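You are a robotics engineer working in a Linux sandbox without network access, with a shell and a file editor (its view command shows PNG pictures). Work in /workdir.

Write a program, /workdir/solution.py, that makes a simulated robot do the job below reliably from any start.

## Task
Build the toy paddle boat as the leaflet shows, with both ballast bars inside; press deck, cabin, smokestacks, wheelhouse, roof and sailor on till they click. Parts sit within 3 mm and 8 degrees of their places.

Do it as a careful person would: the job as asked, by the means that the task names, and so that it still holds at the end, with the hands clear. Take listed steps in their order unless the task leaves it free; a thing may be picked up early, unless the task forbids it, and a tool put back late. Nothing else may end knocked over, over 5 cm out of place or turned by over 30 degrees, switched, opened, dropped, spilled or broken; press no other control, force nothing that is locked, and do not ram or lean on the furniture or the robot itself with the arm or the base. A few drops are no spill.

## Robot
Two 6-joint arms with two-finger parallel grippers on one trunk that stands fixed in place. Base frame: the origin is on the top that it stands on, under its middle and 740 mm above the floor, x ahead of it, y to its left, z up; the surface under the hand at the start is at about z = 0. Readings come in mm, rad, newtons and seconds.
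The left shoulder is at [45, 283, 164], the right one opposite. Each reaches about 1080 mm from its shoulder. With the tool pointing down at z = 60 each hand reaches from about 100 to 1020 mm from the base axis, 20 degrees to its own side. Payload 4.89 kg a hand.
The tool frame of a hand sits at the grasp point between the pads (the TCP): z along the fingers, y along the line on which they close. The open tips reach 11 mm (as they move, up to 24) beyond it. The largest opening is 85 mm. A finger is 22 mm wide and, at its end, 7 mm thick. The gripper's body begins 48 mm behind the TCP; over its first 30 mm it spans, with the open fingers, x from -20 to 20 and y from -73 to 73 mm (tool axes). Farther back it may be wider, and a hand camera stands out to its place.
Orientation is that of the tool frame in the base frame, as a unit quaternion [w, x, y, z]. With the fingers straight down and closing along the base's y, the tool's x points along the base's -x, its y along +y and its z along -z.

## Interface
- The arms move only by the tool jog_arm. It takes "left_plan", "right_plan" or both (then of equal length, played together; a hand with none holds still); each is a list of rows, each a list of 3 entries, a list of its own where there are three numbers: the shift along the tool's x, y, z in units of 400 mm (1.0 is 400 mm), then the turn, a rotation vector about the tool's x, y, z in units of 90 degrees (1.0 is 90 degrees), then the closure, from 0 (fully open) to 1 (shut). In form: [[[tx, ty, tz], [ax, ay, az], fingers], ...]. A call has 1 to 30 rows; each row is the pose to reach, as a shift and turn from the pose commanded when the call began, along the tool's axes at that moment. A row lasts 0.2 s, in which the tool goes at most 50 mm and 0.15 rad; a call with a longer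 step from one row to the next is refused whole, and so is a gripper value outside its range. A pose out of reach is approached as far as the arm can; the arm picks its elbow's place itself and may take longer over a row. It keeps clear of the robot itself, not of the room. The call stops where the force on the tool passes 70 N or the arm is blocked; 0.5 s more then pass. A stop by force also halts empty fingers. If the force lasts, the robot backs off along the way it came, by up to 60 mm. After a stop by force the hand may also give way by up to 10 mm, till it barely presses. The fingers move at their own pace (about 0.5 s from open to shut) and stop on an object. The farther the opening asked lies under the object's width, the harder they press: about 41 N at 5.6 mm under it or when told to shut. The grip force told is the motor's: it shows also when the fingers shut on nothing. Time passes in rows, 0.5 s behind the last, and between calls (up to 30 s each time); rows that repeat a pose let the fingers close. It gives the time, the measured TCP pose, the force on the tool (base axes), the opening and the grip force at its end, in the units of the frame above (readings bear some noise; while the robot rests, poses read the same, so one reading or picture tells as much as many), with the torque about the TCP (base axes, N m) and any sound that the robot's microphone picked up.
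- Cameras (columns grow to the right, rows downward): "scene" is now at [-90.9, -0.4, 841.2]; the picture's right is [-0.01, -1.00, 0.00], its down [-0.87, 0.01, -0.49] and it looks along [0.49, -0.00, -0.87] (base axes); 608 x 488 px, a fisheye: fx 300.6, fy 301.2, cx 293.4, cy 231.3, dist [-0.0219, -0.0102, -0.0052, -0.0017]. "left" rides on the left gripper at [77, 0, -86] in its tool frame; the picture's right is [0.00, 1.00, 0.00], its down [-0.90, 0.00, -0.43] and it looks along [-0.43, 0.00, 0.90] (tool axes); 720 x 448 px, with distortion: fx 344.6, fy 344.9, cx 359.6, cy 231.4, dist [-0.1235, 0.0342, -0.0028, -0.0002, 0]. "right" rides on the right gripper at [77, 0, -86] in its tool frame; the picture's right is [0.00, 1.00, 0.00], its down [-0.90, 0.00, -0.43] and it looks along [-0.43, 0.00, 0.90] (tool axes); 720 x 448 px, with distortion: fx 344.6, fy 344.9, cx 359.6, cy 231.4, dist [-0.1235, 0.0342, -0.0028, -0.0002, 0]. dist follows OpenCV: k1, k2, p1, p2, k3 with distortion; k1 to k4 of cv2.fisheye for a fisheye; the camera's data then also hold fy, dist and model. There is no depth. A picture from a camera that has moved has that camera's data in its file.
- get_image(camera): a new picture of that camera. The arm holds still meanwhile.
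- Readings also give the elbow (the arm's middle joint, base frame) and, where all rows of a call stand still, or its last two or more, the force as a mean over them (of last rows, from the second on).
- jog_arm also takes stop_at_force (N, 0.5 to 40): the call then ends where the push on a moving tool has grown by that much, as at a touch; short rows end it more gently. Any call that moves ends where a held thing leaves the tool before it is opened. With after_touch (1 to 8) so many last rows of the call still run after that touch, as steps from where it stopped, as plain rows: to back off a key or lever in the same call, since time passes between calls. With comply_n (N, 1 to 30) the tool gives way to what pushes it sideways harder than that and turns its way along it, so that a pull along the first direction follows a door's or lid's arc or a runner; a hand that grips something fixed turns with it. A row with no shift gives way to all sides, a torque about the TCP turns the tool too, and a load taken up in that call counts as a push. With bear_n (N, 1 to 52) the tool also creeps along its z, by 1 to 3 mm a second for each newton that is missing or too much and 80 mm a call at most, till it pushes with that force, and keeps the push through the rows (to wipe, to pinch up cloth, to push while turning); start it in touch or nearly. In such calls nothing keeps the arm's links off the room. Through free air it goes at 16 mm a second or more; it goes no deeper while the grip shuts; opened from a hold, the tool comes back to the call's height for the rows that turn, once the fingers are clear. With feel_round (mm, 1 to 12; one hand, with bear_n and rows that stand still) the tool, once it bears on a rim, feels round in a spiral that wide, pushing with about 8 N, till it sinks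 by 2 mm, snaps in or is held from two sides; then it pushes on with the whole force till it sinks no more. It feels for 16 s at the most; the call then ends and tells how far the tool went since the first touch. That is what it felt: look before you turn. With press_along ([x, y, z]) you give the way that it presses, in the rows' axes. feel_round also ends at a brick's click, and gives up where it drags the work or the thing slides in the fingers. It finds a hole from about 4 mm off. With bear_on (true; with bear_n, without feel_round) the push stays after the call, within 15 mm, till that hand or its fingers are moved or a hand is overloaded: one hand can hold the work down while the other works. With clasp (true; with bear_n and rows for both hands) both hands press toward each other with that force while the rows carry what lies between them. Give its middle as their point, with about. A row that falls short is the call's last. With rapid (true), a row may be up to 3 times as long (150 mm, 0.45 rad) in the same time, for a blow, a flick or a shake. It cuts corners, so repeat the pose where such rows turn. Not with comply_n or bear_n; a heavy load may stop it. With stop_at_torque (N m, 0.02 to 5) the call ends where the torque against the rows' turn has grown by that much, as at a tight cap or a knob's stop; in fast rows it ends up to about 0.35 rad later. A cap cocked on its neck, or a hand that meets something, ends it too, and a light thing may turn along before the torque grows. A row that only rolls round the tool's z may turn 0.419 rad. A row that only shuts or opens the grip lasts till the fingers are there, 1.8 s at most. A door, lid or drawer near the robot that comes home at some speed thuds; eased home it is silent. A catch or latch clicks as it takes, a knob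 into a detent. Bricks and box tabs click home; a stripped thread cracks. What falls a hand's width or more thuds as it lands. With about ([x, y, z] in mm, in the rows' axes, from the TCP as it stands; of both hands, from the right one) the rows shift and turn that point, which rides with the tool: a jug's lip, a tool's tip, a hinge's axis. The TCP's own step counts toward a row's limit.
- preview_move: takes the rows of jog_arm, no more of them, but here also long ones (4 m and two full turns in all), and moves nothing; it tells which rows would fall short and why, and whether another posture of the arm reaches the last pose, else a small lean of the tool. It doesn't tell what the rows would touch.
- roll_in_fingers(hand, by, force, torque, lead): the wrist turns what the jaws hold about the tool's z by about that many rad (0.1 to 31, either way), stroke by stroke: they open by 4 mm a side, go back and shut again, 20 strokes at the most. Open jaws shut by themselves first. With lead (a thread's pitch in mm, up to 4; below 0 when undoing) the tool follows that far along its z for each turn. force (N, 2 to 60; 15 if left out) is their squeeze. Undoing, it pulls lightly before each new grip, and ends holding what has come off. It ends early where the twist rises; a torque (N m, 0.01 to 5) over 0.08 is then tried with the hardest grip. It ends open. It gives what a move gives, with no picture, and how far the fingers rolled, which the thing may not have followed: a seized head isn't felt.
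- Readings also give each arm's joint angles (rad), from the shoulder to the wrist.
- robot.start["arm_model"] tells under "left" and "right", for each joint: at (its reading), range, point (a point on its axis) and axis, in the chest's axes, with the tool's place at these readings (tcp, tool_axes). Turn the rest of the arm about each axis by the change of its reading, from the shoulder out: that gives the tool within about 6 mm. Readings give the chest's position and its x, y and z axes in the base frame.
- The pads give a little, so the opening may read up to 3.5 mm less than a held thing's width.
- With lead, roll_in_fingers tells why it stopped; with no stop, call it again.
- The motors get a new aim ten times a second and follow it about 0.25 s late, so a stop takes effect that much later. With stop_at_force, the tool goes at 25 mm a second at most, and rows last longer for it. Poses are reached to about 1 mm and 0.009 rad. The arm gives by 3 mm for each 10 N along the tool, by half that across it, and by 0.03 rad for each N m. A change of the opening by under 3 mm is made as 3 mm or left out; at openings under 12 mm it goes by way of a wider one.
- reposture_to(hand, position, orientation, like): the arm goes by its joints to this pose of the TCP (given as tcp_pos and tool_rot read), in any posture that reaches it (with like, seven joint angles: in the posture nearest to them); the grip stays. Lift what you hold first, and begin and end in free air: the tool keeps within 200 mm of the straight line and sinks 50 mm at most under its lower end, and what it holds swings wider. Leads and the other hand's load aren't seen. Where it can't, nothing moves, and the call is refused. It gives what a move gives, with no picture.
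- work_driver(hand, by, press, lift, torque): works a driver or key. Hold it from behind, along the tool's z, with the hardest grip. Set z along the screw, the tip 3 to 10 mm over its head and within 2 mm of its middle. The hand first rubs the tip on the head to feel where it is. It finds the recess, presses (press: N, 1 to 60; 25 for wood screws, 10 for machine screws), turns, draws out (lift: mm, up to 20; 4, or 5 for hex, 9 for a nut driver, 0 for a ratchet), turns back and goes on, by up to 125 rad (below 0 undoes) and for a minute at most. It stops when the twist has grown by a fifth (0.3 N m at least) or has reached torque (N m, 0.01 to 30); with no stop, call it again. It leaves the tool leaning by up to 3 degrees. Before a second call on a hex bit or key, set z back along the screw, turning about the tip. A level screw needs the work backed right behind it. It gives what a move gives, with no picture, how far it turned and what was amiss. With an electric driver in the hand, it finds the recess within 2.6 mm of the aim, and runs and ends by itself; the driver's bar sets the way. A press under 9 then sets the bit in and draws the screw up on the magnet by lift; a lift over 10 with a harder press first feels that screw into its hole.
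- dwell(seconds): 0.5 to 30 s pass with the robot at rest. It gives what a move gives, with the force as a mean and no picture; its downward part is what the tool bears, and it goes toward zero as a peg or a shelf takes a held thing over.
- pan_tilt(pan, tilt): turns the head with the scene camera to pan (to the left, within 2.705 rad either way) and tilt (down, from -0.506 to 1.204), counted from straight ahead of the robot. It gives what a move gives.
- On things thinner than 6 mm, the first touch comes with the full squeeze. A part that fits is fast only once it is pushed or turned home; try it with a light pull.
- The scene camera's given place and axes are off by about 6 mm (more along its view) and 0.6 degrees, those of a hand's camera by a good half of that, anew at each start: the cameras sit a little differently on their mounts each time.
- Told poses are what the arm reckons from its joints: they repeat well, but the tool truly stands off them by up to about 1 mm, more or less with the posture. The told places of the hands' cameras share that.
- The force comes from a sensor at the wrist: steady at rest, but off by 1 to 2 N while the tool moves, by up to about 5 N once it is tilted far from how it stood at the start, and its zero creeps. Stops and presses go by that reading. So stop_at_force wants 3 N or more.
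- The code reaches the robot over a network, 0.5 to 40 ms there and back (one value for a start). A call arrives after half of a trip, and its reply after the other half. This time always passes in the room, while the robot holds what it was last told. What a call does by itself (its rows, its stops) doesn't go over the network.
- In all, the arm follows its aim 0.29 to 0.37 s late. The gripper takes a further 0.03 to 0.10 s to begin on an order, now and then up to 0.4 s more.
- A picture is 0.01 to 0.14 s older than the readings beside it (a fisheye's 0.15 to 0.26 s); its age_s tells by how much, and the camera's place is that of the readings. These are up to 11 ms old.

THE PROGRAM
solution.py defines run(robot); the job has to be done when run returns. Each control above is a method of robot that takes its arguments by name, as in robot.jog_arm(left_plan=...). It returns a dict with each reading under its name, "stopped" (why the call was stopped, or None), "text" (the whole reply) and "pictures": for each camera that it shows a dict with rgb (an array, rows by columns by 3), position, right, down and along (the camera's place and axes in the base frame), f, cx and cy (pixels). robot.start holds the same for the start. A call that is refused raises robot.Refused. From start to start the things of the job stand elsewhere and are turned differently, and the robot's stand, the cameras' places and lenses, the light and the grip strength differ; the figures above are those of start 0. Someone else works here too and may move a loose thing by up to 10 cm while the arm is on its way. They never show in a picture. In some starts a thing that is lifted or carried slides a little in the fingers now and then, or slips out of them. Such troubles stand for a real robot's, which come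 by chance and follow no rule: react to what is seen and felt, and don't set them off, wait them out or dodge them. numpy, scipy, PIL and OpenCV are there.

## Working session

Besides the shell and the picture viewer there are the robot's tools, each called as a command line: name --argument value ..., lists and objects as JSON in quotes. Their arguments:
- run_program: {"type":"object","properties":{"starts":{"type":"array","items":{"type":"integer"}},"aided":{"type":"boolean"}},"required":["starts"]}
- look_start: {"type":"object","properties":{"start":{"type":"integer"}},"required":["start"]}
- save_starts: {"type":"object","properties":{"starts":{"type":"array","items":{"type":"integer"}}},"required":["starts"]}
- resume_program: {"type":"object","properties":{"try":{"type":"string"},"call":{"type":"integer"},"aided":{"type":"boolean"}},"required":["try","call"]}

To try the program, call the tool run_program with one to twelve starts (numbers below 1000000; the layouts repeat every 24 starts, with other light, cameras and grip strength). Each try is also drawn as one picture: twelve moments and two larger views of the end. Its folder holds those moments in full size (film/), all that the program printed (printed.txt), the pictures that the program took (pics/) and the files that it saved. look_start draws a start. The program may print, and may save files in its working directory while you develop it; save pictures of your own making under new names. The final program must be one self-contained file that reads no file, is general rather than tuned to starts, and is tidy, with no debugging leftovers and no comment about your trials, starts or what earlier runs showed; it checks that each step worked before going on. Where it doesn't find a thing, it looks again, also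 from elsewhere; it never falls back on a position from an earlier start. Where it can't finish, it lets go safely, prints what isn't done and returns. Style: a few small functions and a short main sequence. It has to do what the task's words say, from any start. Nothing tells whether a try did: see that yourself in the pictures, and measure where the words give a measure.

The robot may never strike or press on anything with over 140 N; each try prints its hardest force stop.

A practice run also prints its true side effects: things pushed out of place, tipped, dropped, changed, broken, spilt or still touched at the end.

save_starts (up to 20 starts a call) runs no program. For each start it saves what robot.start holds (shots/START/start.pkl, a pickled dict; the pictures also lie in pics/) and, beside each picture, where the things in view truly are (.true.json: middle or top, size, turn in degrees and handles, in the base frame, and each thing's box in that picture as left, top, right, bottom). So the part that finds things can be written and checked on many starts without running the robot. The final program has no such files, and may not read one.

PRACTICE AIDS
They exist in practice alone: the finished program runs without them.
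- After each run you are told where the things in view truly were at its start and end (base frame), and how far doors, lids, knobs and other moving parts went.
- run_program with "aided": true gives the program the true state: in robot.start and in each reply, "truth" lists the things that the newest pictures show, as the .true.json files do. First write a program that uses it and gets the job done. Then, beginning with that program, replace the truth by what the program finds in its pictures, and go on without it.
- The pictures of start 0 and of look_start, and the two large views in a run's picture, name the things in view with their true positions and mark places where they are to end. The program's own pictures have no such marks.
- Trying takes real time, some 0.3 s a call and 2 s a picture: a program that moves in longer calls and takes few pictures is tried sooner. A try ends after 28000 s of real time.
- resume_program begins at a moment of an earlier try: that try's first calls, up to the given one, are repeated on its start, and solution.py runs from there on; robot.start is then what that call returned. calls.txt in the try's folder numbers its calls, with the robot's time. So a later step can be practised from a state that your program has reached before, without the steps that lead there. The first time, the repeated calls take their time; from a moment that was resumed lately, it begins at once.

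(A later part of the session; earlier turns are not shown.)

```bash
cd /workdir/dev; cat motion.py finder.py
```

```text
from vision import *

# ---------------------------------------------------------------- moving an arm


class Setback(Exception):
    """A step did not work out."""


def between(start, end, fractions):
    step = untwist(inv(start) @ end)
    return np.array([start @ twist(step * fraction) for fraction in fractions])


class Arm(Kinematics):
    def __init__(self, cell, name, side):
        start = cell.robot.start
        model = start["arm_model"][name]
        super().__init__(side, np.add(model["point"][0], start["chest position"]), np.delete(model["range"], 2, 0))
        self.cell, self.name, self.opening = cell, name, FULL_OPENING
        self.lens = inv(self.pose()) @ View(start["pictures"][name]).told
        self.mount, self.calibrated = np.eye(4), False
        self.load = self.grip = self.width = self.berth = None

    def read(self, key):
        return np.array(self.cell.reading[f"{self.name}_{key}"])

    def pose(self):
        return pose(self.read("tcp_pos"), Rotation.from_quat(np.roll(self.read("tool_rot"), -1)).as_matrix())

    def angles(self):
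        return np.delete(self.read("joint angles"), 2)

    def boxes(self):
        """Boxes round the hand and what it holds."""
        if not self.load:
            return gripper_boxes(self.opening)
        corners = apply(self.grip, self.load.shape.corners)
        return np.concatenate([gripper_boxes(self.read("grip_width")), [[corners.min(0), corners.max(0)]]])

    def play(self, tools, **options):
        """Run through the tool poses; tells why the robot stopped, if it did."""
        for done in range(0, len(tools), 30):
            steps = [untwist(inv(self.pose()) @ tool) for tool in tools[done:done + 30]]
            rows = [[list(step[:3] / 400), list(step[3:] * 2 / np.pi), 1 - self.opening / FULL_OPENING] for step in steps]
            self.cell.order("jog_arm", **{f"{self.name}_plan": rows}, **options)
            self.follow_load()
            if self.cell.reading["stopped"]:
                break
        return self.cell.reading["stopped"]

    def follow_load(self):
        part = self.load
        if part:
            part.pose = self.pose() @ self.grip
            if self.read("grip_width") < self.width - 4.5:
                self.load, part.fallen = None, True
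                raise Setback(f"the {part.name} slipped out of the fingers")

    def reach(self, tools):
        stopped = self.play(tools)
        if stopped or norm(self.pose()[:3, 3] - tools[-1][:3, 3]) > 6:
            raise Setback(f"the {self.name} arm fell short: {stopped or 'out of reach'}")

    def line(self, goal, stride):
        step = untwist(inv(self.pose()) @ goal)
        count = int(max(norm(step[:3]) / stride, norm(step[3:]) / 0.1)) + 1
        return between(self.pose(), goal, np.arange(1, count + 1) / count)

    def move(self, goal, stride=20):
        self.reach(self.line(goal, stride))

    def feel(self, goal, stride=2, force=4):
        """Move gently toward the goal; tells whether a touch ended the move."""
        return bool(self.play(self.line(goal, stride), stop_at_force=force))

    def feel_round(self):
        """Feel for the seat in a spiral; tells whether the load sank into it."""
        return "sank" in (self.play([self.pose()] * 2, bear_n=9, feel_round=4, press_along=list(-self.pose()[2, :3])) or "")

    def set_fingers(self, opening):
        self.opening = float(np.clip(opening, 0, FULL_OPENING))
        self.play([self.pose()])

    def headroom(self, tool):
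        """How far the hand and its load must rise from a pose to be above everything near them."""
        points = Space(self.cell, self, without=[self.load]).points
        top = points[norm(points[:, :2] - tool[:2, 3]) < 130, 2].max(initial=45)
        return max(0, top + 11 - apply(tool, box_corners(self.boxes()))[:, 2].min())

    def rise(self):
        self.play(self.line(shift(z=self.headroom(self.pose())) @ self.pose(), 10))

    def release(self, spread):
        self.load = None
        self.set_fingers(self.width + spread)
        self.rise()

    def fold(self):
        """Raise the forearm, then lean back, which takes the arm away from whatever stands on the table."""
        swivel, lean, *_, roll = self.angles()
        for lean, forearm in ((lean, max(0.9, lean + 0.5)), (-0.55, 0.75)):
            goal = np.array([swivel, lean, forearm - lean, forearm, np.pi / 2, roll])
            self.reach(self.tool(np.linspace(self.angles(), goal, int(abs(goal - self.angles()).max() / 0.05) + 2)[1:]))
        self.berth = self.pose()

    def leg(self, start, end):
        """Joint angles along a straight line between two postures."""
        a, b = self.tool([start, end])
        count = int(max(norm(a[:3, 3] - b[:3, 3]) / 30, abs(end - start).max() / 0.08)) + 1
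        while True:
            share = np.linspace(0, 1, count + 1)
            tools = a + (b - a) * share[:, None, None]
            tools[:, :3, 2] = unit(tools[:, :3, 2])
            q = self.joints(tools, roll=start[5] + (end[5] - start[5]) * share)
            if count > 150 or not abs(np.diff(q, axis=0)).sum(1).max() > 0.2 and largest_turn(self.tool(q)) < 0.13:
                return q
            count += count // 3 + 1

    def routes(self, goal):
        """Ways to the goal, the lowest and most direct first, each as the postures at its corners."""
        start = self.pose()

        def raised(tool, level):
            return self.joints(shift(z=max(0, level - tool[2, 3])) @ tool)[0]

        origin, last = self.angles(), self.joints(goal)[0]
        for level in (0, 70, 85, 100, 120, 145, 180, 230, 300, 380):
            yield [origin, raised(start, level), raised(goal, level), last]
        for _ in range(150):
            level = self.cell.random.uniform(80, 450)
            middle = (start[:3, 3] + goal[:3, 3]) / 2 + self.cell.random.normal(0, 130, 3)
            via = self.joints(pose([*middle[:2], level]) @ DOWN, roll=(origin[5] + last[5]) / 2)[0]
            yield [origin, raised(start, min(level, 150)), via, raised(goal, min(level, 150)), last]

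    def travel(self, goal):
        """Go to a pose by a way that is clear of everything known."""
        space = Space(self.cell, self, without=[self.load])
        least = min(0, np.nanmin(space.arm_gap(np.array([self.angles(), self.joints(goal)[0]]))) - 2)
        for corners in self.routes(goal):
            if np.isnan(corners).any():
                continue
            legs = [self.leg(a, b) for a, b in zip(corners, corners[1:])]
            if all(len(q) < 150 and (space.arm_gap(q) > least).all() for q in legs) and \
                    all(space.passable(self.tool(q), self.boxes()) for q in legs[1:-1]):
                for q in legs:
                    if abs(q[-1] - q[0]).max() > 0.006:
                        self.reach(self.tool(q[1:]))
                return self.move(goal) if norm(self.pose()[:3, 3] - goal[:3, 3]) > 2 else None
        raise Setback(f"the {self.name} arm has no clear way")

    def picture(self):
        self.cell.order("dwell", seconds=0.5)
        self.follow_load()
        hand = [prism("black", rectangle(*(high - low)[:2] / 2, *(high + low)[:2] / 2), low[2], high[2], at=self.pose())
                for low, high in gripper_boxes(self.read("grip_width")) + [[-0.5], [0.5]]]
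        view = View(self.cell.robot.get_image(camera=self.name)["pictures"][self.name], self.mount, Shape(*hand).triangles)
        view.balance(self.cell.board)
        return view


def largest_turn(tools):
    cosines = (np.einsum("nij,nij->n", tools[1:, :3, :3], tools[:-1, :3, :3]) - 1) / 2
    return np.arccos(np.clip(cosines, -1, 1)).max()


class Space:
    """Clearances of one arm and its hand from all that is known to stand around."""

    def __init__(self, cell, arm, without=(), above=-np.inf):
        self.cell, self.arm = cell, arm
        things = [thing for thing in cell.scenery() if thing not in (cell.leaflet, *without)]
        self.points = np.vstack([apply(thing.pose, thing.shape.cloud) for thing in things])
        self.tree, self.points = cKDTree(self.points[::5]), self.points[self.points[:, 2] > above]
        other = next(other for other in cell.arms if other is not arm)
        resting = other.spheres(other.joints(other.berth))[0]
        self.fixed, self.fixed_radii = np.vstack([POLE, resting]), np.r_[POLE_RADII, other.RADII + 15]

    def arm_gap(self, q):
        """Room to spare round the arm in each posture; NaN where there is no posture."""
        gaps, known = np.full(len(q), np.nan), ~np.isnan(q).any(1)
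        if known.any():
            spheres, radii, outer = self.arm.spheres(q[known]), self.arm.RADII, slice(22, 44)
            gaps[known] = np.min([
                (leaflet_gap(self.cell.leaflet.pose, spheres) - radii).min(1) - self.cell.leaflet_margin,
                sphere_gap(spheres, radii, self.fixed, self.fixed_radii),
                (self.tree.query(spheres[:, outer], distance_upper_bound=85)[0] - radii[outer]).min(1) - 10,
                (spheres[:, outer, 2] - radii[outer]).min(1) - 25,
                self.arm.self_gap(spheres)], 0)
        return gaps

    def floor_gap(self, tools, boxes):
        corners = box_corners(boxes) @ tools[:, :3, :3].transpose(0, 2, 1) + tools[:, None, :3, 3]
        return (corners[..., 2] - floor(self.cell.board, corners, overhang=4)).min(1)

    def hand_gap(self, tool, boxes, enough=10):
        """The hand's distance from the things on the table, up to `enough`."""
        low, high = (apply(tool, box_corners(boxes)).min(0) - enough, apply(tool, box_corners(boxes)).max(0) + enough)
        x, y, z = self.points.T
        near = self.points[(x > low[0]) & (x < high[0]) & (y > low[1]) & (y < high[1]) & (z > low[2])]
        return box_distance(apply(inv(tool), near), boxes).min(initial=enough)

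    def passable(self, tools, boxes):
        corners = box_corners(boxes) @ tools[:, :3, :3].transpose(0, 2, 1) + tools[:, None, :3, 3]
        level = 52 if all(part.pose is not None for part in self.cell.parts) else 85
        return (corners[..., 2].min() > level and leaflet_gap(self.cell.leaflet.pose, corners).min() > 8
                and all(self.hand_gap(tool, boxes) >= 10 for tool in tools))

    def strain(self, tools, way=(np.eye(4),)):
        """The cost of each tool pose for the arm, infinite if it can't also be held after each shift of `way`."""
        q = self.arm.joints(tools)
        gaps = np.min([self.arm_gap(self.arm.joints(step @ tools)) for step in way], 0)
        with np.errstate(invalid="ignore"):
            cost = (10 * ramp(gaps, 30, 0) + 10 * ramp(self.arm.room(q), 0.3, 0) + abs(q - self.arm.angles()).max(1)
                    + self.cell.random.uniform(0, 1e-3 + self.cell.restlessness, len(q)))
            return np.where(gaps > 0, cost, np.inf)


def box_corners(boxes):
    return boxes[:, list(itertools.product((0, 1), repeat=3)), [0, 1, 2]].reshape(-1, 3)
from vision import *

# ---------------------------------------------------------------- finding things

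ON_THE_LEVEL = (20, 20, 0.01, 1e-4, 1e-4, 0.2)
ANY_WAY = (8, 8, 0.5, 0.1, 0.1, 0.3)


def poses_round(frame, half_size, spacing, yaws, rest=np.eye(4)):
    spots = np.array([frame @ pose(spot) for spot in grid(*half_size, spacing).reshape(-1, 3)])
    return (spots[:, None] @ np.array([turn(Z, yaw) @ rest for yaw in yaws])).reshape(-1, 4, 4)


def best_of(thing, poses, views, blur):
    ratings = likeness(thing.shape, poses, views, blur)
    thing.pose = poses[ratings.argmax()]
    return ratings.max()


def unclaimed(view, things, colour):
    """A copy of the view that shows a colour only where none of the things accounts for it."""
    claimed = np.zeros(view.image.shape[:2], np.uint8)
    alike = [COLOURS.index(c) for c in ("white", "black", "steel")] if colour >= COLOURS.index("white") else [colour]
    for thing in things:
        triangles = apply(thing.pose, thing.shape.triangles)
        ahead = (apply(inv(view.pose), triangles)[..., 2] > 20).all(1)
        claims = np.isin(thing.shape.paints, alike) | (thing.shape is LEAFLET)
        for claim in (False, True) if claimed.any() else (True,):
            for corners in view.project(triangles[ahead & (claims == claim)]):
                cv2.fillConvexPoly(claimed, np.int32(np.rint(corners)), int(claim))
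    view = copy.copy(view)
    view.rates = view.rates.copy()
    view.rates[colour] *= 1 - cv2.dilate(claimed, np.ones((5, 5)))
    return view


def seeds(shape, views, spots, count):
    """The spots of a grid round which the views show most of a shape's telling colour."""
    total, seen = 0, 0
    for view in views:
        pixels = view.project(spots)
        clear = view.unobstructed(pixels)
        total, seen = total + view.rate(shape.beacon[0], pixels) * clear, seen + clear
    blur = 0.25 * shape.radius / norm(spots[0, 1, :2] - spots[0, 0, :2])
    rates = cv2.GaussianBlur(np.float32(total / np.maximum(seen, 1)), (0, 0), blur)
    rates -= cv2.morphologyEx(rates, cv2.MORPH_OPEN, np.ones((int(10 * blur),) * 2))
    peaks = np.flatnonzero((rates >= cv2.dilate(rates, np.ones((7, 7)))) & (rates > 0.1))
    chosen = []
    for spot in spots.reshape(-1, 3)[peaks[np.argsort(-rates.flat[peaks])]]:
        if len(chosen) < count and all(norm(spot - known) > shape.radius for known in chosen):
            chosen.append(spot)
    return chosen


def showing(thing, views):
    return [view for view in views if view.unobstructed(view.project(thing.centre()))]


def quality(thing, views, scenery):
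    edges, paint, shown = evidence(thing, views, scenery)
    return edges * min(1, 0.2 + paint) * min(1, shown / 0.3)


def guesses(part, views, area, rests):
    """Likely poses of a part that lies on a grid of spots, the likeliest first."""
    found, size, probe = [], part.shape.radius, Thing(part.name, part.shape)
    for rest in rests:
        lift = 1.2 * apply(rest, part.shape.beacon[1])[2] * Z
        period = 360 / part.order if abs(rest[2, 2]) > 0.9 else 180 if part.reversible else 360
        for spot in seeds(part.shape, views, area + lift, 16):
            near = [view for view in views if view.unobstructed(view.project(spot))]
            for start in np.arange(0, period, 180):
                yaws = start + np.arange(0, min(period, 180), 15)
                best_of(probe, poses_round(pose(spot - lift), (size / 5,) * 2, size / 5, yaws, rest), near, 1.5 + size / 15)
                rough = pose(rotation=probe.pose[:3, :3]) @ pose(-part.shape.centre)
                finer = poses_round(pose(probe.centre()), (size / 7,) * 2, size / 14, (-8, -4, 0, 4, 8), rough)
                found.append((best_of(probe, finer, near, 1.5), probe.pose))
    return [where for _, where in sorted(found, key=first, reverse=True)]


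def find(part, views, areas, scenery, rests, hops=0):
    """Fit a part where it was, where the views suggest, and at random hops from the best fit; tells how good that is."""
    others = [thing for thing in scenery if thing is not part]
    views = [unclaimed(view, others, part.shape.beacon[0]) for view in views]
    starts = [part.pose] * (part.pose is not None)
    for area in areas:
        starts += guesses(part, views, area, rests)[:3 + 2 * len(rests)]
    best, random = (0, None), np.random.default_rng(0)
    for k in range(len(starts) + hops):
        if k < len(starts):
            part.pose = starts[k]
        elif best[0] > 0.05:
            centre = pose(apply(best[1], part.shape.centre))
            hop = twist(random.normal(0, 2, 6) / np.repeat([1, 0.8 * part.shape.radius], 3))
            part.pose = centre @ hop @ inv(centre) @ best[1]
        else:
            break
        fit([part], showing(part, views), others, ANY_WAY, (8, 6, 5, 4, 3, 2, 2, 1.5))
        tilt = np.degrees(np.arccos(min(1, abs(part.pose[2, :3]).max())))
        best = max(best, (quality(part, showing(part, views), others) * (1 - 0.005 * tilt), part.pose), key=first)
    rating, part.pose = best
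    return rating


def settle(part, views, board, scenery):
    """Lay a part that was fitted nearly level exactly on the board or the table, unless it lies across the board's edge."""
    if part.order == ROUND and abs(part.pose[2, 2]) < 0.8:
        part.pose = part.pose @ turn(Z, np.degrees(np.arctan2(-part.pose[2, 0], part.pose[2, 1])))
    axis, centre = part.pose[:3, np.argmax(abs(part.pose[2, :3]))], pose(part.centre())
    axis = axis * np.sign(axis[2])
    level = centre @ turn(unit(np.cross(axis, Z)), angle(axis, Z)) @ inv(centre) @ part.pose
    corners, height = apply(level, part.shape.corners), floor(board, part.centre(), overhang=-6)
    gap = corners[:, 2].min() - height
    if angle(axis, Z) < 6 and abs(gap) < 3.5 and floor(board, corners).max() == height:
        part.pose = shift(z=-gap) @ level
        fit([part], views, scenery, (3, 3, 0.01, 1e-4, 1e-4, 0.1), (4, 3, 2, 1.5, 1.5))
```

```bash
cd /workdir/dev; cat cell.py plan.py
```

```text
from motion import *
from finder import *

# ---------------------------------------------------------------- the robot and what it knows

class Cell:
    def __init__(self, robot):
        self.robot, self.reading = robot, robot.start
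        self.random, self.restlessness, self.clicks = np.random.default_rng(0), 0, 0
        self.hull = Part("hull", HULL, [], 1, [], 0)
        self.board, self.leaflet = Thing("board", BOARD), Thing("leaflet", LEAFLET)
        self.parts, self.leaflet_margin, self.adrift = kit(), 40, False
        self.arms, self.active = [Arm(self, "left", 1), Arm(self, "right", -1)], None

    def order(self, control, **arguments):
        try:
            self.reading = getattr(self.robot, control)(**arguments)
        except self.robot.Refused as refusal:
            raise Setback(f"a move was refused: {refusal}") from refusal
        self.clicks += "snap" in self.reading["text"]

    def scenery(self):
        return [thing for thing in (self.board, self.leaflet, self.hull, *self.parts) if thing.pose is not None]

    def boat(self):
        return [self.hull, *(part for part in self.parts if part.seat is not None)]

    def boat_top(self):
        return [thing for thing in self.boat() if thing.shape in (HULL, DECK)][-1]

    def free_seats(self, part):
        taken = [other.seat for other in self.parts if other is not part and other.seats is part.seats]
        return [k for k in range(len(part.seats)) if k not in taken]

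    def use(self, arm):
        """Only one arm is out at a time."""
        if self.active not in (None, arm):
            self.active.travel(self.active.berth)
        self.active = arm

    def switching_cost(self, arm):
        return (8 if self.active not in (None, arm) else 0) + (0 if arm.calibrated else 25)

    def viewpoint(self, arm, points, distance, slant, unlike):
        """The best tool pose for a picture of the points, with its cost."""
        points = points.reshape(-1, 3)
        target, ray = points.mean(0), turn(Y, -14)[:3, 2]
        ranges = distance * np.array([1, 1.3, 1.7])
        leans = [np.eye(4)] + [turn(Z, way) @ turn(Y, lean) @ turn(Z, -way) for lean in (15, 30) for way in range(0, 360, 45)]
        turned = (np.array(leans)[:, None] @ np.array([turn(Z, yaw) @ DOWN for yaw in range(0, 360, 30)])).reshape(-1, 4, 4)
        tools = np.vstack([pose(target) @ turned @ pose(-arm.lens[:3, 3] - far * ray) for far in ranges])
        space = Space(self, arm, without=[arm.load])
        cameras = tools @ arm.lens
        x, y, z = np.einsum("pji,pnj->ipn", cameras[:, :3, :3], points - cameras[:, None, :3, 3])
        framed = (abs(x) < 1.05 * z) & (y > -0.66 * z) & ((y < 0.09 * z) | ((abs(x) < 0.25 * z) & (y < 0.47 * z)))
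        steepness = np.degrees(np.arccos(-tools[:, 2, :3] @ ray))
        cost = (space.strain(tools) + 60 * (1 - framed.mean(1)) + np.repeat([0, 7, 16], len(turned))
                + 0.3 * abs(steepness - slant) + 10 * (1 + tools[:, 2, 2]))
        for view in unlike:
            cost += 12 * ramp(unit(cameras[:, :2, 3] - target[:2]) @ unit(view.pose[:2, 3] - target[:2]), -0.3, 1)
            cost += 8 * ramp(cameras[:, :3, 0] @ view.pose[:3, 0], -0.3, 1)
        blinds = np.vstack([apply(thing.pose, thing.shape.triangles) for thing in (self.leaflet, *self.boat())])
        boxes = arm.boxes() if arm.load else gripper_boxes(FULL_OPENING)

        def rate(k):
            if not space.passable(tools[k:k + 1], boxes):
                return np.inf, None
            return cost[k] + 40 * hidden(cameras[k, :3, 3], points, blinds).mean(), tools[k]

        return cheapest(cost, rate)

    def look(self, points, distance, slant=20, unlike=(), arm=None):
        """Take a picture of the points from about this distance and angle, and from another side than `unlike`."""
        arms = [arm] if arm else [each for each in self.arms if each.load] or self.arms
        options = [(cost + self.switching_cost(each), each, tool) for each in arms
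                   for cost, tool in [self.viewpoint(each, points, distance, slant, unlike)]]
        cost, arm, tool = min(options, key=first)
        if np.isinf(cost):
            raise Setback("no arm can take the picture")
        self.use(arm)
        arm.opening = arm.opening if arm.load else FULL_OPENING
        arm.travel(tool)
        return arm.picture()

    def look_twice(self, centre, size, distance, slant):
        points = centre + grid(size, size, size / 2)
        view = self.look(points, distance, slant)
        return [view, self.look(points, distance, slant, [view], self.active)]

    def ground(self, points):
        return points * (1, 1, 0) + floor(self.board, points)[..., None] * Z

    def shelves(self):
        """Grids of spots on the boat on which a part may come to lie."""
        levels = {HULL: 4, DECK: 36, CABIN: 64}
        return [apply(self.hull.pose, grid(100, 50, 2) + levels[thing.shape] * Z) for thing in self.boat() if thing.shape in levels]

    def track_boat(self, views):
        """Fit the boat anew, as it is light and shifts when touched, and note if it is not there."""
        before = self.hull.pose
        height = floor(self.board, before[:3, 3], overhang=60)
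        carry(self.boat(), shift(*before[:2, 3], height) @ turn(Z, heading(before)) @ inv(before))
        fit(self.boat(), views, self.scenery(), (0.4, 0.4, 0.15, 0.001, 0.001, 0.004), (8, 6, 4, 3, 2, 1.5, 1.5))
        edges, paint, shown = evidence(self.boat_top(), views, self.scenery())
        log("  boat", untwist(inv(before) @ self.hull.pose) * [1, 1, 1, 57, 57, 57], np.array([edges, paint, shown]), self.robot.check(self.hull))
        if shown > 0.12:
            self.adrift = edges < 0.4 or paint < 0.4
        if edges < 0.4 or paint < 0.4 or shown < 0.02:
            carry(self.boat(), before @ inv(self.hull.pose))

    def find_boat(self):
        """Look for the boat round where it was."""
        top = self.boat_top()
        was, centre = top.pose, top.centre()
        views = self.look_twice(centre, 110, 300, 20)
        area = apply(shift(*centre[:2], was[2, 3]), grid(200, 200, 4))
        scenery = [thing for thing in self.scenery() if thing not in self.boat()]
        rating = find(top, views, [area], scenery, top.rests[:1], hops=4)
        found, top.pose = top.pose, was
        log("find boat", rating)
        if rating > 0.2:
            carry(self.boat(), found @ inv(was))
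            self.track_boat(views)
        if self.adrift:
            raise Setback("the boat is not to be found")

    def orient(self):
        """Find hull, board and leaflet with the scene camera."""
        for pan in (0, 0.5, -0.5):
            self.order("pan_tilt", pan=pan, tilt=1.05)
            self.order("dwell", seconds=0.5)
            views = [View(self.robot.get_image(camera="scene")["pictures"]["scene"])]
            for spot in seeds(HULL, views, grid(600, 750, 5) + (450, 0, 25), 1):
                best_of(self.hull, poses_round(shift(*spot[:2], BOARD_TOP), (18, 18), 9, range(0, 360, 8), shift(5)), views, 6)
                fit([self.hull], views, [], ON_THE_LEVEL, (3, 2, 2, 1.5))
                self.board.pose = self.hull.pose @ inv(HULL_ON_BOARD)
                views[0].balance(self.board)
                fit([self.hull, self.board], views, [self.hull], ON_THE_LEVEL)
                behind = self.board.pose @ shift(0, 310, -BOARD_TOP)
                best_of(self.leaflet, poses_round(behind, (210, 105), 15, range(-32, 33, 4)), views, 10)
                fit([self.leaflet], views, [], ON_THE_LEVEL)
                if evidence(self.hull, views, [])[1] > 0.75 and evidence(self.leaflet, views, [])[0] > 0.45:
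                    return
        raise Setback("the hull or the leaflet is not in sight")

    def hull_points(self):
        return apply(self.hull.pose, grid(110, 40, 20) + (-20, 0, 33))

    def calibrate(self, arm):
        """Measure how the hand's camera sits on its mount, from pictures of the bare hull taken from all round."""
        rough, views, marks = not any(each.calibrated for each in self.arms), [], []
        for distance in (320, 220, 165, 165, 165):
            view = self.look(self.hull_points(), distance, 20, views, arm)
            before = self.hull.pose
            best_of(self.hull, poses_round(before, (12, 12) if views else (44, 44), 4, (-2, 0, 2)), [view], 3)
            fit([self.hull], [view], self.scenery(), (10, 10, 4, 0.01, 0.01, 0.05), (6, 5, 4, 3, 2, 2, 1.5, 1.5))
            edges, paint, shown = evidence(self.hull, [view], self.scenery())
            log(arm.name, "view", self.hull.pose[:3, 3], np.array([edges, paint, shown]))
            if edges < 0.45 or paint < 0.7 or shown < 0.5:
                self.hull.pose = before
                continue
            views.append(view)
            marks.append(view.project(apply(self.hull.pose, HULL.corners)))
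            arm.mount, self.hull.pose = solve_mount(views, marks, before)
            if rough:
                carry([self.board, self.leaflet], self.hull.pose @ inv(before))
            log(arm.name, "calib", untwist(arm.mount) * [1, 1, 1, 1e3, 1e3, 1e3], self.hull.pose[:3, 3], round(heading(self.hull.pose), 2))
        if len(views) < 3:
            raise Setback(f"the {arm.name} camera has too few good views of the hull")
        arm.calibrated, self.leaflet_margin = True, 18

    def calibrate_cameras(self):
        """Calibrate the camera of each hand that can get over the hull."""
        def cost(arm):
            return self.viewpoint(arm, self.hull_points(), 220, 20, ())[0]

        for arm in sorted(self.arms, key=cost):
            log("calibration cost", arm.name, cost(arm))
            if not arm.calibrated and (cost(arm) < 35 or not any(each.calibrated for each in self.arms)):
                self.calibrate(arm)

    def survey(self):
        """Find the loose parts in pictures of the board and the table round it."""
        views = [self.look(apply(self.board.pose, grid(140, 180, 30) + (x, -30, 15)), 400, 10) for x in (-270, 0, 270)]
        fit([self.board], views, self.scenery(), ON_THE_LEVEL, (10, 7, 5, 3, 2, 1.5))
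        area = self.ground(apply(self.board.pose, grid(480, 300, 3)))
        loose = [part for part in self.parts if part.seat is None]
        for part in loose:
            part.pose = None
        for part in sorted(loose, key=lambda part: (part.shape.shiny, -np.prod(np.ptp(part.shape.corners, axis=0)))):
            rating = find(part, views, [area], self.scenery(), part.rests if part.fallen else part.rests[:1])
            log("survey", part.name, round(rating, 2), self.robot.check(part))
            if rating < 0.25:
                part.pose = None


def carry(things, change):
    for thing in things:
        thing.pose = change @ thing.pose


def solve_mount(views, marks, guess):
    """The camera's offset on its mount and the level pose of the hull that put the hull's corners on the marks."""
    def unpack(unknowns):
        return twist(unknowns[:6]), guess @ twist([*unknowns[6:8], 0, 0, 0, unknowns[8]])

    def errors(unknowns):
        mount, hull = unpack(unknowns)
        for view in views:
            view.pose = view.told @ mount
        misses = [view.project(apply(hull, HULL.corners)) - seen for view, seen in zip(views, marks)]
        return np.r_[np.ravel(misses) / 3, unknowns[:6] / np.repeat([3, 0.007], 3)]

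    solution = least_squares(errors, np.zeros(9), x_scale="jac").x
    log("  rms", np.sqrt((errors(solution)[:-6].reshape(len(views), -1) ** 2).mean(1)) * 3)
    return unpack(solution)


def log(*words):
    with open("log.txt", "a") as file:
        print(*words, file=file)
from cell import *

# ---------------------------------------------------------------- choosing grasps

PICK_SPREAD, RELEASE_SPREAD = 11, 8
DETOUR_WORTH = 40


class Grasp:
    """A way to hold a part: the tool's pose in the part's frame, the width between the pads and how poor a hold it is."""

    def __init__(self, tool, width, cost=0):
        self.tool, self.width, self.cost = tool, width, cost


@cache
def grasps(part):
    skin, found = part.shape.surface(spacing=1.2)[0], []
    for rank, (pinch, width) in enumerate(part.pinches):
        tip = tip_depth(width)
        for lean, back in itertools.product(range(0, 360 if part.order % 2 else 181, 15), (0, 2, 4, 6)):
            tool = pinch @ turn(Y, lean) @ DOWN @ shift(z=2 - back - tip)
            x, y, z = apply(inv(tool), skin).T
            touched = ((abs(y) > width / 2 - 1.2) & (abs(x) < 11) & (z < tip) & (z > tip - 37)).sum()
            if touched and box_distance(apply(inv(tool), part.shape.cloud), gripper_boxes(width + 3)).min() > 0.7:
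                found.append((touched, rank, tool, width))
    most = max(found, key=first)[0]
    return [Grasp(tool @ flip, width, rank + 4 * np.log2(most / touched) ** 1.3)
            for touched, rank, tool, width in found if touched > 0.2 * most for flip in (np.eye(4), turn(Z, 180))]


def way_in(tool):
    """The direction from which open fingers come down on either side of a part."""
    return unit(Z - tool[2, 1] * tool[:3, 1])


class Stances:
    """The tool poses in which each of some grasps holds a part at each of some targets, with their costs."""

    def __init__(self, space, holds, targets, spread):
        self.space, self.tools = space, targets @ np.array([hold.tool for hold in holds])[:, None]
        self.boxes = [gripper_boxes(min(FULL_OPENING, hold.width + spread), hold.width) for hold in holds]
        lean = np.degrees(np.arccos(np.clip(-self.tools[..., 2, 2], -1, 1)))
        cant = np.degrees(np.arcsin(np.clip(abs(self.tools[..., 2, 1]), 0, 1)))
        self.costs = np.where((lean < 65) & (cant < 35), 0.06 * lean + 0.002 * lean ** 2 + 0.1 * cant, np.inf)
        for costs, tools, boxes in zip(self.costs, self.tools, self.boxes):
            open_to = np.isfinite(costs)
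            costs[open_to] += crowding(space.floor_gap(tools[open_to], boxes)) / 2
        open_to = np.isfinite(self.costs)
        self.costs[open_to] += space.strain(self.tools[open_to], way=[shift(z=z) for z in (0, 70)])

    def best(self, hold):
        def rate(k):
            tool = self.tools[hold, k]
            gap = np.inf
            for up in (0, 7, 15, 25, 40, 60):
                gap = min(gap, self.space.hand_gap(pose(up * way_in(tool)) @ tool, self.boxes[hold])) if gap else 0
            return self.costs[hold, k] + crowding(gap), tool

        return cheapest(self.costs[hold], rate)


def crowding(gap):
    return np.where(gap > 0.8, 8 / np.clip(gap, 0.8, 10) - 0.8, np.inf)


def seat_targets(cell, part):
    return np.vstack([cell.hull.pose @ part.seats[k] @ part.likenesses for k in cell.free_seats(part)])


def choose_grasp(cell, part, targets):
    """The best (arm, grasp, tool pose) to pick a part up so that it can be put down at one of the targets."""
    holds, options = grasps(part), []
    for arm in cell.arms:
        space = Space(cell, arm, without=[part])
        picks = Stances(space, holds, part.pose @ part.likenesses, PICK_SPREAD)
        usable = np.flatnonzero(np.isfinite(picks.costs.min(1)))
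        if len(usable):
            places = Stances(space, [holds[k] for k in usable], targets, RELEASE_SPREAD)
            own = np.array([holds[k].cost for k in usable]) + cell.switching_cost(arm)

            def rate(k):
                cost, tool = picks.best(usable[k])
                return own[k] + cost + (places.best(k)[0] if np.isfinite(cost) else 0), (arm, holds[usable[k]].width, tool)

            options.append(cheapest(own + picks.costs[usable].min(1) + places.costs.min(1), rate))
    return min(options, key=first, default=(np.inf, None))


def free_spots(cell, part, count=3):
    """Spots on the board with room round them, near the boat."""
    size = part.shape.radius
    spots = apply(cell.board.pose, grid(*BOARD_SIZE - min(size, 45) - 15, 10).reshape(-1, 3))
    things = [thing for thing in cell.scenery() if thing is not part]
    room = cKDTree(np.vstack([apply(thing.pose, thing.shape.cloud)[:, :2] for thing in things])).query(spots[:, :2])[0] - size
    chosen = []
    for k in np.argsort(0.1 * norm(spots - cell.hull.centre()) - np.minimum(room, 50)):
        if len(chosen) < count and room[k] > -0.1 * size and all(norm(spots[k] - spot) > 120 for spot in chosen):
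            chosen.append(spots[k])
    return chosen


def resting_places(cell, part):
    """Poses in which a part can be laid down on the board."""
    places = []
    for rest in part.rests:
        corners, centre = apply(rest, part.shape.corners), apply(rest, part.shape.centre)
        if norm(corners[corners[:, 2] < 0.5, :2] - centre[:2]).max() > 0.3 * centre[2]:
            yaws = [0] if part.order == ROUND and abs(rest[2, 2]) > 0.9 else range(0, 360, 60)
            places += [pose(spot) @ turn(Z, yaw) @ shift(*-centre[:2]) @ rest for spot in free_spots(cell, part) for yaw in yaws]
    return places


def plan_transfer(cell, part):
    """How to pick a part up and the poses to bring it to: its seats, or a resting place from which to reach them."""
    seats, start = seat_targets(cell, part), part.pose
    direct, pick = choose_grasp(cell, part, seats)
    best = direct, (pick, cell.hull, seats)
    if direct > DETOUR_WORTH:
        for place in resting_places(cell, part):
            cost, pick = choose_grasp(cell, part, place @ part.likenesses)
            if cost < best[0]:
                part.pose = place
                onward = min(choose_grasp(cell, part, seats)[0], 200)
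                best, part.pose = min(best, (cost + onward, (pick, cell.board, place @ part.likenesses)), key=first), start
    log("plan", part.name, round(direct, 1), round(best[0], 1))
    if np.isinf(best[0]):
        raise Setback(f"no hand can take the {part.name}")
    return best[1]
```

```bash
cd /workdir/dev; cat job.py spy.py look.py lg t_cal.py t_plan2.py
```

```text
from plan import *

# ---------------------------------------------------------------- the steps

FOUND, CERTAIN = 0.33, 0.55


def examine(cell, part):
    """Measure a part's pose in two close pictures; tells whether it is there."""
    size, top = part.shape.radius, apply(part.pose, part.shape.corners)[:, 2].max()
    views = cell.look_twice(np.r_[part.centre()[:2], top - 2], min(size, 60), 160 + size, 28)
    aboard = bool(norm(part.centre() - cell.hull.centre()) < 130)
    if aboard:
        cell.track_boat(views)
    rating = 0
    if seat_of(cell, part, slack=3) is not None:
        part.pose = cell.hull.pose @ part.seats[seat_of(cell, part, slack=3)]
        rating = find(part, views, [], cell.scenery(), [])
    if rating < CERTAIN or seat_of(cell, part) is None:
        areas = [cell.ground(part.centre() + grid(40 + 2 * size, 40 + 2 * size, 2))] + cell.shelves() * aboard
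        rating = find(part, views, areas, cell.scenery(), part.rests if part.fallen else part.rests[:1], hops=14)
    if rating > FOUND and seat_of(cell, part) is None:
        settle(part, views, cell.board, cell.scenery())
    log("examine", part.name, round(rating, 2), cell.robot.check(part), "seat", rating and seat_of(cell, part))
    return rating > FOUND


def search(cell, part, spot):
    """Look for a part round a spot; tells whether something like it is there."""
    part.pose = None
    views = cell.look_twice(cell.ground(spot), 110, 340, 20)
    areas = [cell.ground(spot + grid(260, 260, 2.5)), *cell.shelves()]
    rating = find(part, views, areas, cell.scenery(), part.rests, hops=10)
    log("search", part.name, round(rating, 2), cell.robot.check(part))
    return rating > 0.2


def locate(cell, part):
    """Find a part where it was, near there, or anywhere."""
    if part.pose is not None:
        spot = part.centre()
        if not part.fallen and examine(cell, part):
            return
        part.fallen = True
        if search(cell, part, spot) and examine(cell, part):
            return
    part.pose = None
    cell.survey()
    if part.pose is None or not examine(cell, part):
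        part.pose, part.fallen = None, True
        raise Setback(f"the {part.name} is not to be found")


def seat_of(cell, part, slack=1):
    """The number of the seat that a part is in, if any."""
    for k in cell.free_seats(part):
        errors = inv(cell.hull.pose @ part.seats[k]) @ part.pose @ part.likenesses
        if norm(apply(errors[0], part.shape.centre) - part.shape.centre) < 2.4 * slack and \
                ((errors[:, 2, 2] > np.cos(np.radians(7))) & (errors[:, 0, 0] > np.cos(np.radians(11)))).any():
            return k


def pick(cell, part, arm, width, tool):
    cell.use(arm)
    grip, arm.opening = inv(tool) @ part.pose, min(FULL_OPENING, width + PICK_SPREAD)
    arm.travel(pose(50 * way_in(tool)) @ tool)
    view = arm.picture()
    _, paint, shown = evidence(part, [view], cell.scenery())
    log("hover", part.name, np.array(evidence(part, [view], cell.scenery())), cell.robot.check(part))
    if shown > 0.3 and paint < 0.4:
        raise Setback(f"the {part.name} has been moved")
    arm.feel(tool, stride=3)
    short = (inv(arm.pose()) @ tool)[:3, 3]
    if norm(short) > 2.5:
        raise Setback(f"the fingers met something on their way to the {part.name}")
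    arm.set_fingers(0)
    log("closed", short, arm.read("grip_width"))
    if not -4 < arm.read("grip_width") - width < 2.5:
        arm.set_fingers(max(width, arm.read("grip_width")) + PICK_SPREAD)
        raise Setback(f"the fingers did not get the {part.name}")
    arm.load, arm.grip, arm.width, part.fallen = part, pose(short * (1, 0, 1)) @ grip, width, False
    if arm.feel(shift(z=part.entry + 3) @ arm.pose(), stride=3, force=12):
        arm.release(PICK_SPREAD)
        raise Setback(f"the {part.name} did not come up")


def check_grip(cell, arm, view):
    """Measure how the load sits in the fingers: as it was taken, or slid."""
    part, tool = arm.load, arm.pose()
    held, down, fits = tool @ arm.grip, way_in(tool), []
    pinch = pose(apply(tool, (0, 0, tip_depth(arm.width) - 5)), np.c_[np.cross(tool[:3, 1], down), tool[:3, 1], down])
    for spread, head_start in (((0.08, 0.15, 0.08, 0.002, 0.003, 0.002), 0.12), ((2, 0.15, 2, 0.003, 0.1, 0.003), 0)):
        part.pose = held
        fit([part], [view], cell.scenery(), spread, (12, 8, 6, 4, 3, 2, 2), pinch)
        fits.append((evidence(part, [view], cell.scenery())[0] + head_start, part.pose))
        log("grip", part.name, (untwist(inv(pinch) @ part.pose @ inv(held) @ pinch) * [1, 1, 1, 57, 57, 57])[[0, 1, 2, 4]], np.array(evidence(part, [view], cell.scenery())), cell.robot.check(part))
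    part.pose = max(fits, key=first)[1]
    arm.grip = inv(tool) @ part.pose


def hover(cell, arm, base, targets, watching):
    """Bring the load just over the best of the targets, checking grip and boat on the way; gives that target."""
    part, targets = arm.load, inv(base.pose) @ targets
    for low in (False, True):
        hold = Grasp(inv(arm.grip), arm.width)
        cost, tool = Stances(Space(cell, arm, without=[part]), [hold], base.pose @ targets, RELEASE_SPREAD).best(0)
        if np.isinf(cost):
            raise Setback(f"the {part.name} can't be put down as it is held")
        target = inv(base.pose) @ tool @ arm.grip
        arm.travel(shift(z=arm.headroom(tool)) @ tool)
        if low and arm.feel(shift(z=part.entry + 7) @ tool, stride=3):
            raise Setback(f"the {part.name} met something on its way down")
        view = arm.picture()
        check_grip(cell, arm, view)
        if watching:
            cell.track_boat([view])
        if watching and cell.adrift:
            cell.find_boat()
            return hover(cell, arm, base, base.pose @ targets, watching=False)
    return base.pose @ target


def place(cell, arm, base, targets):
    """Put the load down at the best of the targets, which are on the hull or the board, and let go."""
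    part, clicks, aboard = arm.load, cell.clicks, base is cell.hull
    target = hover(cell, arm, base, targets, watching=aboard)
    tool, limit = target @ inv(arm.grip), min(4.5, part.entry / 2 + 0.7)
    overhung = aboard and part.shape is WHEEL
    arm.move(shift(z=part.entry + 3.5) @ tool, stride=2)
    touched = arm.feel(shift(z=0.5 if overhung else -7) @ tool, stride=1)
    log("down", arm.pose()[:3, 3] - tool[:3, 3], touched)
    if not touched and not overhung:
        raise Setback(f"nothing bears the {part.name}")
    if aboard and arm.pose()[2, 3] - tool[2, 3] > limit:
        sank = not overhung and arm.feel_round()
        log("felt", arm.pose()[:3, 3] - tool[:3, 3], sank)
        if not sank and arm.pose()[2, 3] - tool[2, 3] > limit:
            raise Setback(f"the {part.name} does not go into its place")
    part.clicked, part.pose = cell.clicks > clicks, target
    carry([part, *cell.boat() * aboard], shift(*(arm.pose() - tool)[:2, 3]))
    arm.release(RELEASE_SPREAD)


def press(cell, part):
    """Press on a part with the shut fingers till it clicks."""
    button, options = apply(cell.hull.pose @ part.seats[seat_of(cell, part)], part.button), []
    targets = np.array([pose(button) @ turn(Z, heading(cell.hull.pose) + yaw) for yaw in range(0, 360, 30)])
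    for arm in cell.arms:
        cost, tool = Stances(Space(cell, arm, above=button[2] + 3), [Grasp(DOWN @ shift(z=-tip_depth(0)), 0)], targets, 0).best(0)
        options.append((cost + cell.switching_cost(arm), arm, tool))
    cost, arm, tool = min(options, key=first)
    if np.isinf(cost):
        raise Setback(f"no hand can press the {part.name}")
    cell.use(arm)
    arm.opening, clicks = 0, cell.clicks
    arm.travel(shift(z=arm.headroom(tool)) @ tool)
    touched = arm.feel(shift(z=7) @ tool, stride=3) or arm.feel(shift(z=-5) @ tool, stride=1)
    log("touch", round(arm.pose()[2, 3] - tool[2, 3], 1))
    if not touched or arm.pose()[2, 3] - tool[2, 3] > 5:
        raise Setback(f"the {part.name} is not where it was to be pressed")
    for force in (12, 18, 25, 32, 39, 46, 52):
        if cell.clicks == clicks:
            arm.play([arm.pose()] * 4, bear_n=force)
    part.clicked, part.presses = cell.clicks > clicks, part.presses + 1
    log("pressed", part.name, part.clicked)
    arm.rise()


def recover(cell):
    """Get the hand clear and empty after a setback."""
    arm = cell.active
    arm.rise()
    if arm.load:
        cell.adrift = True
        places = [shift(z=3) @ place @ arm.load.likenesses for place in resting_places(cell, arm.load)]
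        place(cell, arm, cell.board, np.vstack(places))


def persist(cell, step, tries):
    """Repeat a step till it tells that it is done, in other postures after each setback; tells whether it got there."""
    cell.restlessness = 0
    for _ in range(tries):
        try:
            if cell.restlessness and cell.active:
                recover(cell)
            if step():
                return True
        except Setback as setback:
            print(f"Setback: {setback}.")
            log("SETBACK", setback)
            cell.restlessness += 2
    return False


def prepare(cell):
    """Get the arms out of the way, calibrate the cameras and find everything."""
    for arm in cell.arms:
        if arm.berth is None:
            arm.fold()
    if not any(arm.calibrated for arm in cell.arms):
        cell.orient()
    cell.calibrate_cameras()
    cell.survey()
    return True


def advance(cell, part):
    """Take the next step that a part needs; tells whether it is in its place and fast."""
    if not part.clicked:
        locate(cell, part)
    if cell.adrift:
        cell.find_boat()
        return False
    seat = seat_of(cell, part, slack=3 if part.clicked else 1)
    if seat is None:
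        grasp, base, targets = plan_transfer(cell, part)
        pick(cell, part, *grasp)
        place(cell, cell.active, base, targets)
    elif part.button and not part.clicked and part.presses < 3:
        press(cell, part)
    else:
        part.seat, part.pose = seat, cell.hull.pose @ part.seats[seat]
    return part.seat is not None


def withdraw(cell):
    if cell.active:
        recover(cell)
        cell.active.travel(cell.active.berth)
    return True


def run(robot):
    cell = Cell(robot)
    rechecked = [part for part in cell.parts if part.shape in (WHEEL, RING)]
    if persist(cell, lambda: prepare(cell), 4):
        for part in cell.parts + rechecked:
            part.seat = None
            if not persist(cell, lambda: advance(cell, part), 14):
                break
    persist(cell, lambda: withdraw(cell), 4)
    for part in cell.parts:
        if part.seat is None or part.button and not part.clicked:
            print(f"Not done: the {part.name} {'is not in its place' if part.seat is None else 'did not click'}.")
"""Development wrapper round the robot: logs calls, keeps truth and pictures."""
import pickle,time,numpy as np
SKIP=('t:','left_','right_','chest','head','left joints','right joints')
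class Spy:
    def __init__(s,robot):
        s.r=robot; s.start=robot.start; s.Refused=robot.Refused; s.last=robot.start; s.n=0; s.pics=0; s.truth=robot.start.get('truth',[]); s.extra={}
        s.t0=time.time(); s.cell=None
    def world(s):
        c=s.cell
        return c and dict(poses=[t.pose for t in (c.board,c.leaflet,c.hull,*c.parts)],seats=[p.seat for p in c.parts],mounts={a.name:a.mount for a in c.arms},load=[c.parts.index(a.load) for a in c.arms if a.load])
    KEY={'ballast bar':'bar','paddle wheel':'paddle wheel','deck':'deck','cabin':'cabin','smokestack':'smokestack','wheelhouse':'boat wheelhouse','roof':'roof','life ring':'ring','sailor':'sailor','mast':'mast','hull':'hull'}
    def check(s,part):
        if part.pose is None: return 'nopose'
        c=part.centre(); T=[t for t in s.truth if s.KEY[part.name] in t['name']]
        if not T: return f'at {np.round(c,1)}'
        t=min(T,key=lambda t:np.linalg.norm(c-t['centre']))
        n=getattr(part,'order',1); dy=(np.degrees(np.arctan2(part.pose[1,0],part.pose[0,0]))-t['yaw']+180/n)%(360/n)-180/n
        return f'ERR {np.round(c-t["centre"],1)}'+(f' yaw {dy:.1f}' if n<5 and 'bar' not in part.name else '')
    def __getattr__(s,name):
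        def call(**kw):
            r=getattr(s.r,name)(**kw); s.n+=1
            if r.get('truth') and name=='get_image': s.truth=r['truth']
            if name=='get_image':
                s.pics+=1
                p=dict(r['pictures'][kw['camera']]); p['truth']=r.get('truth'); p['cam']=kw['camera']; p['call']=s.n
                p['read']={k:v for k,v in s.last.items() if k not in('pictures','truth','arm_model','text')}
                p.update(s.extra); p['world']=s.world() ; pickle.dump(p,open(f'v_{s.pics:03d}.pkl','wb'))
                line=f'picture {s.pics} {kw["camera"]}'
            else:
                s.last=r; h='left' if 'left_plan' in kw else 'right'
                rows=kw.get(h+'_plan',[])
                line=f'{name} {h[0]}{len(rows)} {({k:v for k,v in kw.items() if "plan" not in k}) or ""} t={r["t"]:.0f} {np.round(r[h+"_tcp_pos"],1)} F={np.round(r[h+"_force"],1)} w={r[h+"_grip_width"]} g={r[h+"_grasp_force"]} '+' | '.join(l for l in r['text'].split('\n') if l and not l.startswith(SKIP))
            with open('log.txt','a') as f: print(f'    #{s.n} [{time.time()-s.t0:.0f}s]',line,file=f)
            return r
        return call
"""look.py RUN n n n ...: overlays of the believed world on pictures"""
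from show import *
from plan import *
import pickle,sys,glob
def load(run,n):
    p=pickle.load(open(f'{run}/v_{n:03d}.pkl','rb')); w=p['world']; cam=p['cam']
    things=[Thing('board',BOARD),Thing('leaflet',LEAFLET),Thing('hull',HULL),*kit()]
    for t,P in zip(things,w['poses']): t.pose=P
    for t,s in zip(things[3:],w['seats']): t.seat=s
    if cam=='scene': v=View(p)
    else:
        r=p['read']; tool=pose(r[cam+'_tcp_pos'],Rotation.from_quat(np.roll(r[cam+'_tool_rot'],-1)).as_matrix())
        hand=[prism("black", rectangle(*(high - low)[:2] / 2, *(high + low)[:2] / 2), low[2], high[2], at=tool) for low, high in gripper_boxes(r[cam+"_grip_width"]) + [[-0.5], [0.5]]]
        v=View(p,w['mounts'][cam],Shape(*hand).triangles); v.tool=tool; v.balance(things[0])
    v.p=p; v.load=[things[3+k] for k in w['load']]
    return v,things
def rundir(r): return r if '/' in r else glob.glob(f'/workdir/runs/{int(r.split(":")[0]):03d}_start{r.split(":")[1] if ":" in r else "*"}')[0]
if __name__=='__main__':
    run=rundir(sys.argv[1]); ims=[]
    for a in sys.argv[2:]:
        n,*f=a.split(':'); v,things=load(run,int(n)); known=[t for t in things if t.pose is not None]
        if f:
            t=things[int(f[0])+3]; k=3 if t.shape.radius<35 else 2 if t.shape.radius<60 else 1
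            im=overlay(v,[t],k,known,t.centre(),(450,400))
        else: im=overlay(v,[t for t in known if t.name not in('leaflet',) and v.inside(v.project(t.centre())) and apply(inv(v.pose),t.centre())[2]>30],1,known)
        cv2.putText(im,n,(5,20),0,0.7,(0,0,255),2); ims.append(im)
    mosaic(ims,4 if f else 2,'/workdir/v/a.png')
#!/bin/bash
# lg RUN[:START] : condensed log
d=$(ls -d /workdir/runs/$(printf %03d ${1%%:*})_start$( [[ $1 == *:* ]] && echo ${1##*:} || echo '*') | head -1)
awk '/^    #/{ if ($3=="picture") {p=p" P"$4; next}; if ($0 ~ /heard|leant|blocked|reach|left the|passed its limit|slip/) {s=$0; sub(/stops so far[^|]*/,"",s); sub(/; the commanded pose.*/,"",s); gsub(/  +/," ",s); print substr(s,1,200)}; c=$1; next} {gsub(/  +/," "); print c p, $0; p=""}' $d/log.txt
from look import *
np.set_printoptions(precision=2, suppress=True, linewidth=200)
run=rundir(sys.argv[1]); ims=[]
for n in sys.argv[2:]:
    v,things=load(run,int(n)); hull=things[2]; known=[t for t in things if t.pose is not None]; before=hull.pose
    best_of(hull, poses_round(before, (12, 12), 4, (-2, 0, 2)), [v], 3)
    fit([hull], [v], known, (10, 10, 4, 0.01, 0.01, 0.05), (6, 5, 4, 3, 2, 2, 1.5, 1.5))
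    print(n,untwist(inv(before)@hull.pose)*[1,1,1,57,57,57],np.array(evidence(hull,[v],known)))
    ims.append(overlay(v,[hull],1.5,known,hull.centre(),(900,520)))
mosaic(ims,2,'/workdir/v/a.png')
from t_plan import *
import job,plan
plan.log=lambda *a:None
def press_cost(cell,part):
    button=apply(part.pose,part.button); targets = np.array([pose(button) @ turn(Z, heading(cell.hull.pose) + yaw) for yaw in range(0, 360, 30)])
    return min(Stances(Space(cell, arm, above=button[2] + 3), [Grasp(DOWN @ shift(z=-tip_depth(0)), 0)], targets, 0).best(0)[0] for arm in cell.arms)
for n in map(int,sys.argv[1:]):
    np.random.seed(n); cell=world(n); t0=time.time()
    line='cal '+'/'.join('%.0f'%cell.viewpoint(a,cell.hull_points(),220,20,())[0] for a in cell.arms)
    for p in cell.parts:
        if p.pose is None: line+=f' {p.name[-5:]}:?'
        else:
            line+=f' {p.name[-5:]}:'
            for hop in range(3):
                try: (arm,w,tool),base,targets=plan_transfer(cell,p)
                except Setback: line+='NONE'; break
                cell.active=arm; cost=choose_grasp(cell,p,targets)[0]
                c2,t2=Stances(Space(cell,arm,[p]),[Grasp(inv(p.pose)@tool,w)],targets,RELEASE_SPREAD).best(0)
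                line+=f'{arm.name[0].upper()}{cost:.0f}'
                p.pose=t2@inv(tool)@p.pose
                if base is cell.hull: break
                line+='>'
        k=cell.free_seats(p)[0] if p.pose is None or job.seat_of(cell,p) is None else job.seat_of(cell,p)
        p.seat=k; p.pose=cell.hull.pose@p.seats[k]
        if p.button:
            c=press_cost(cell,p)
            if c>12: line+=f'(press {c:.0f})'
    print(n,f'{time.time()-t0:.0f}s yaw {heading(cell.hull.pose):.0f}',line,flush=True)
```

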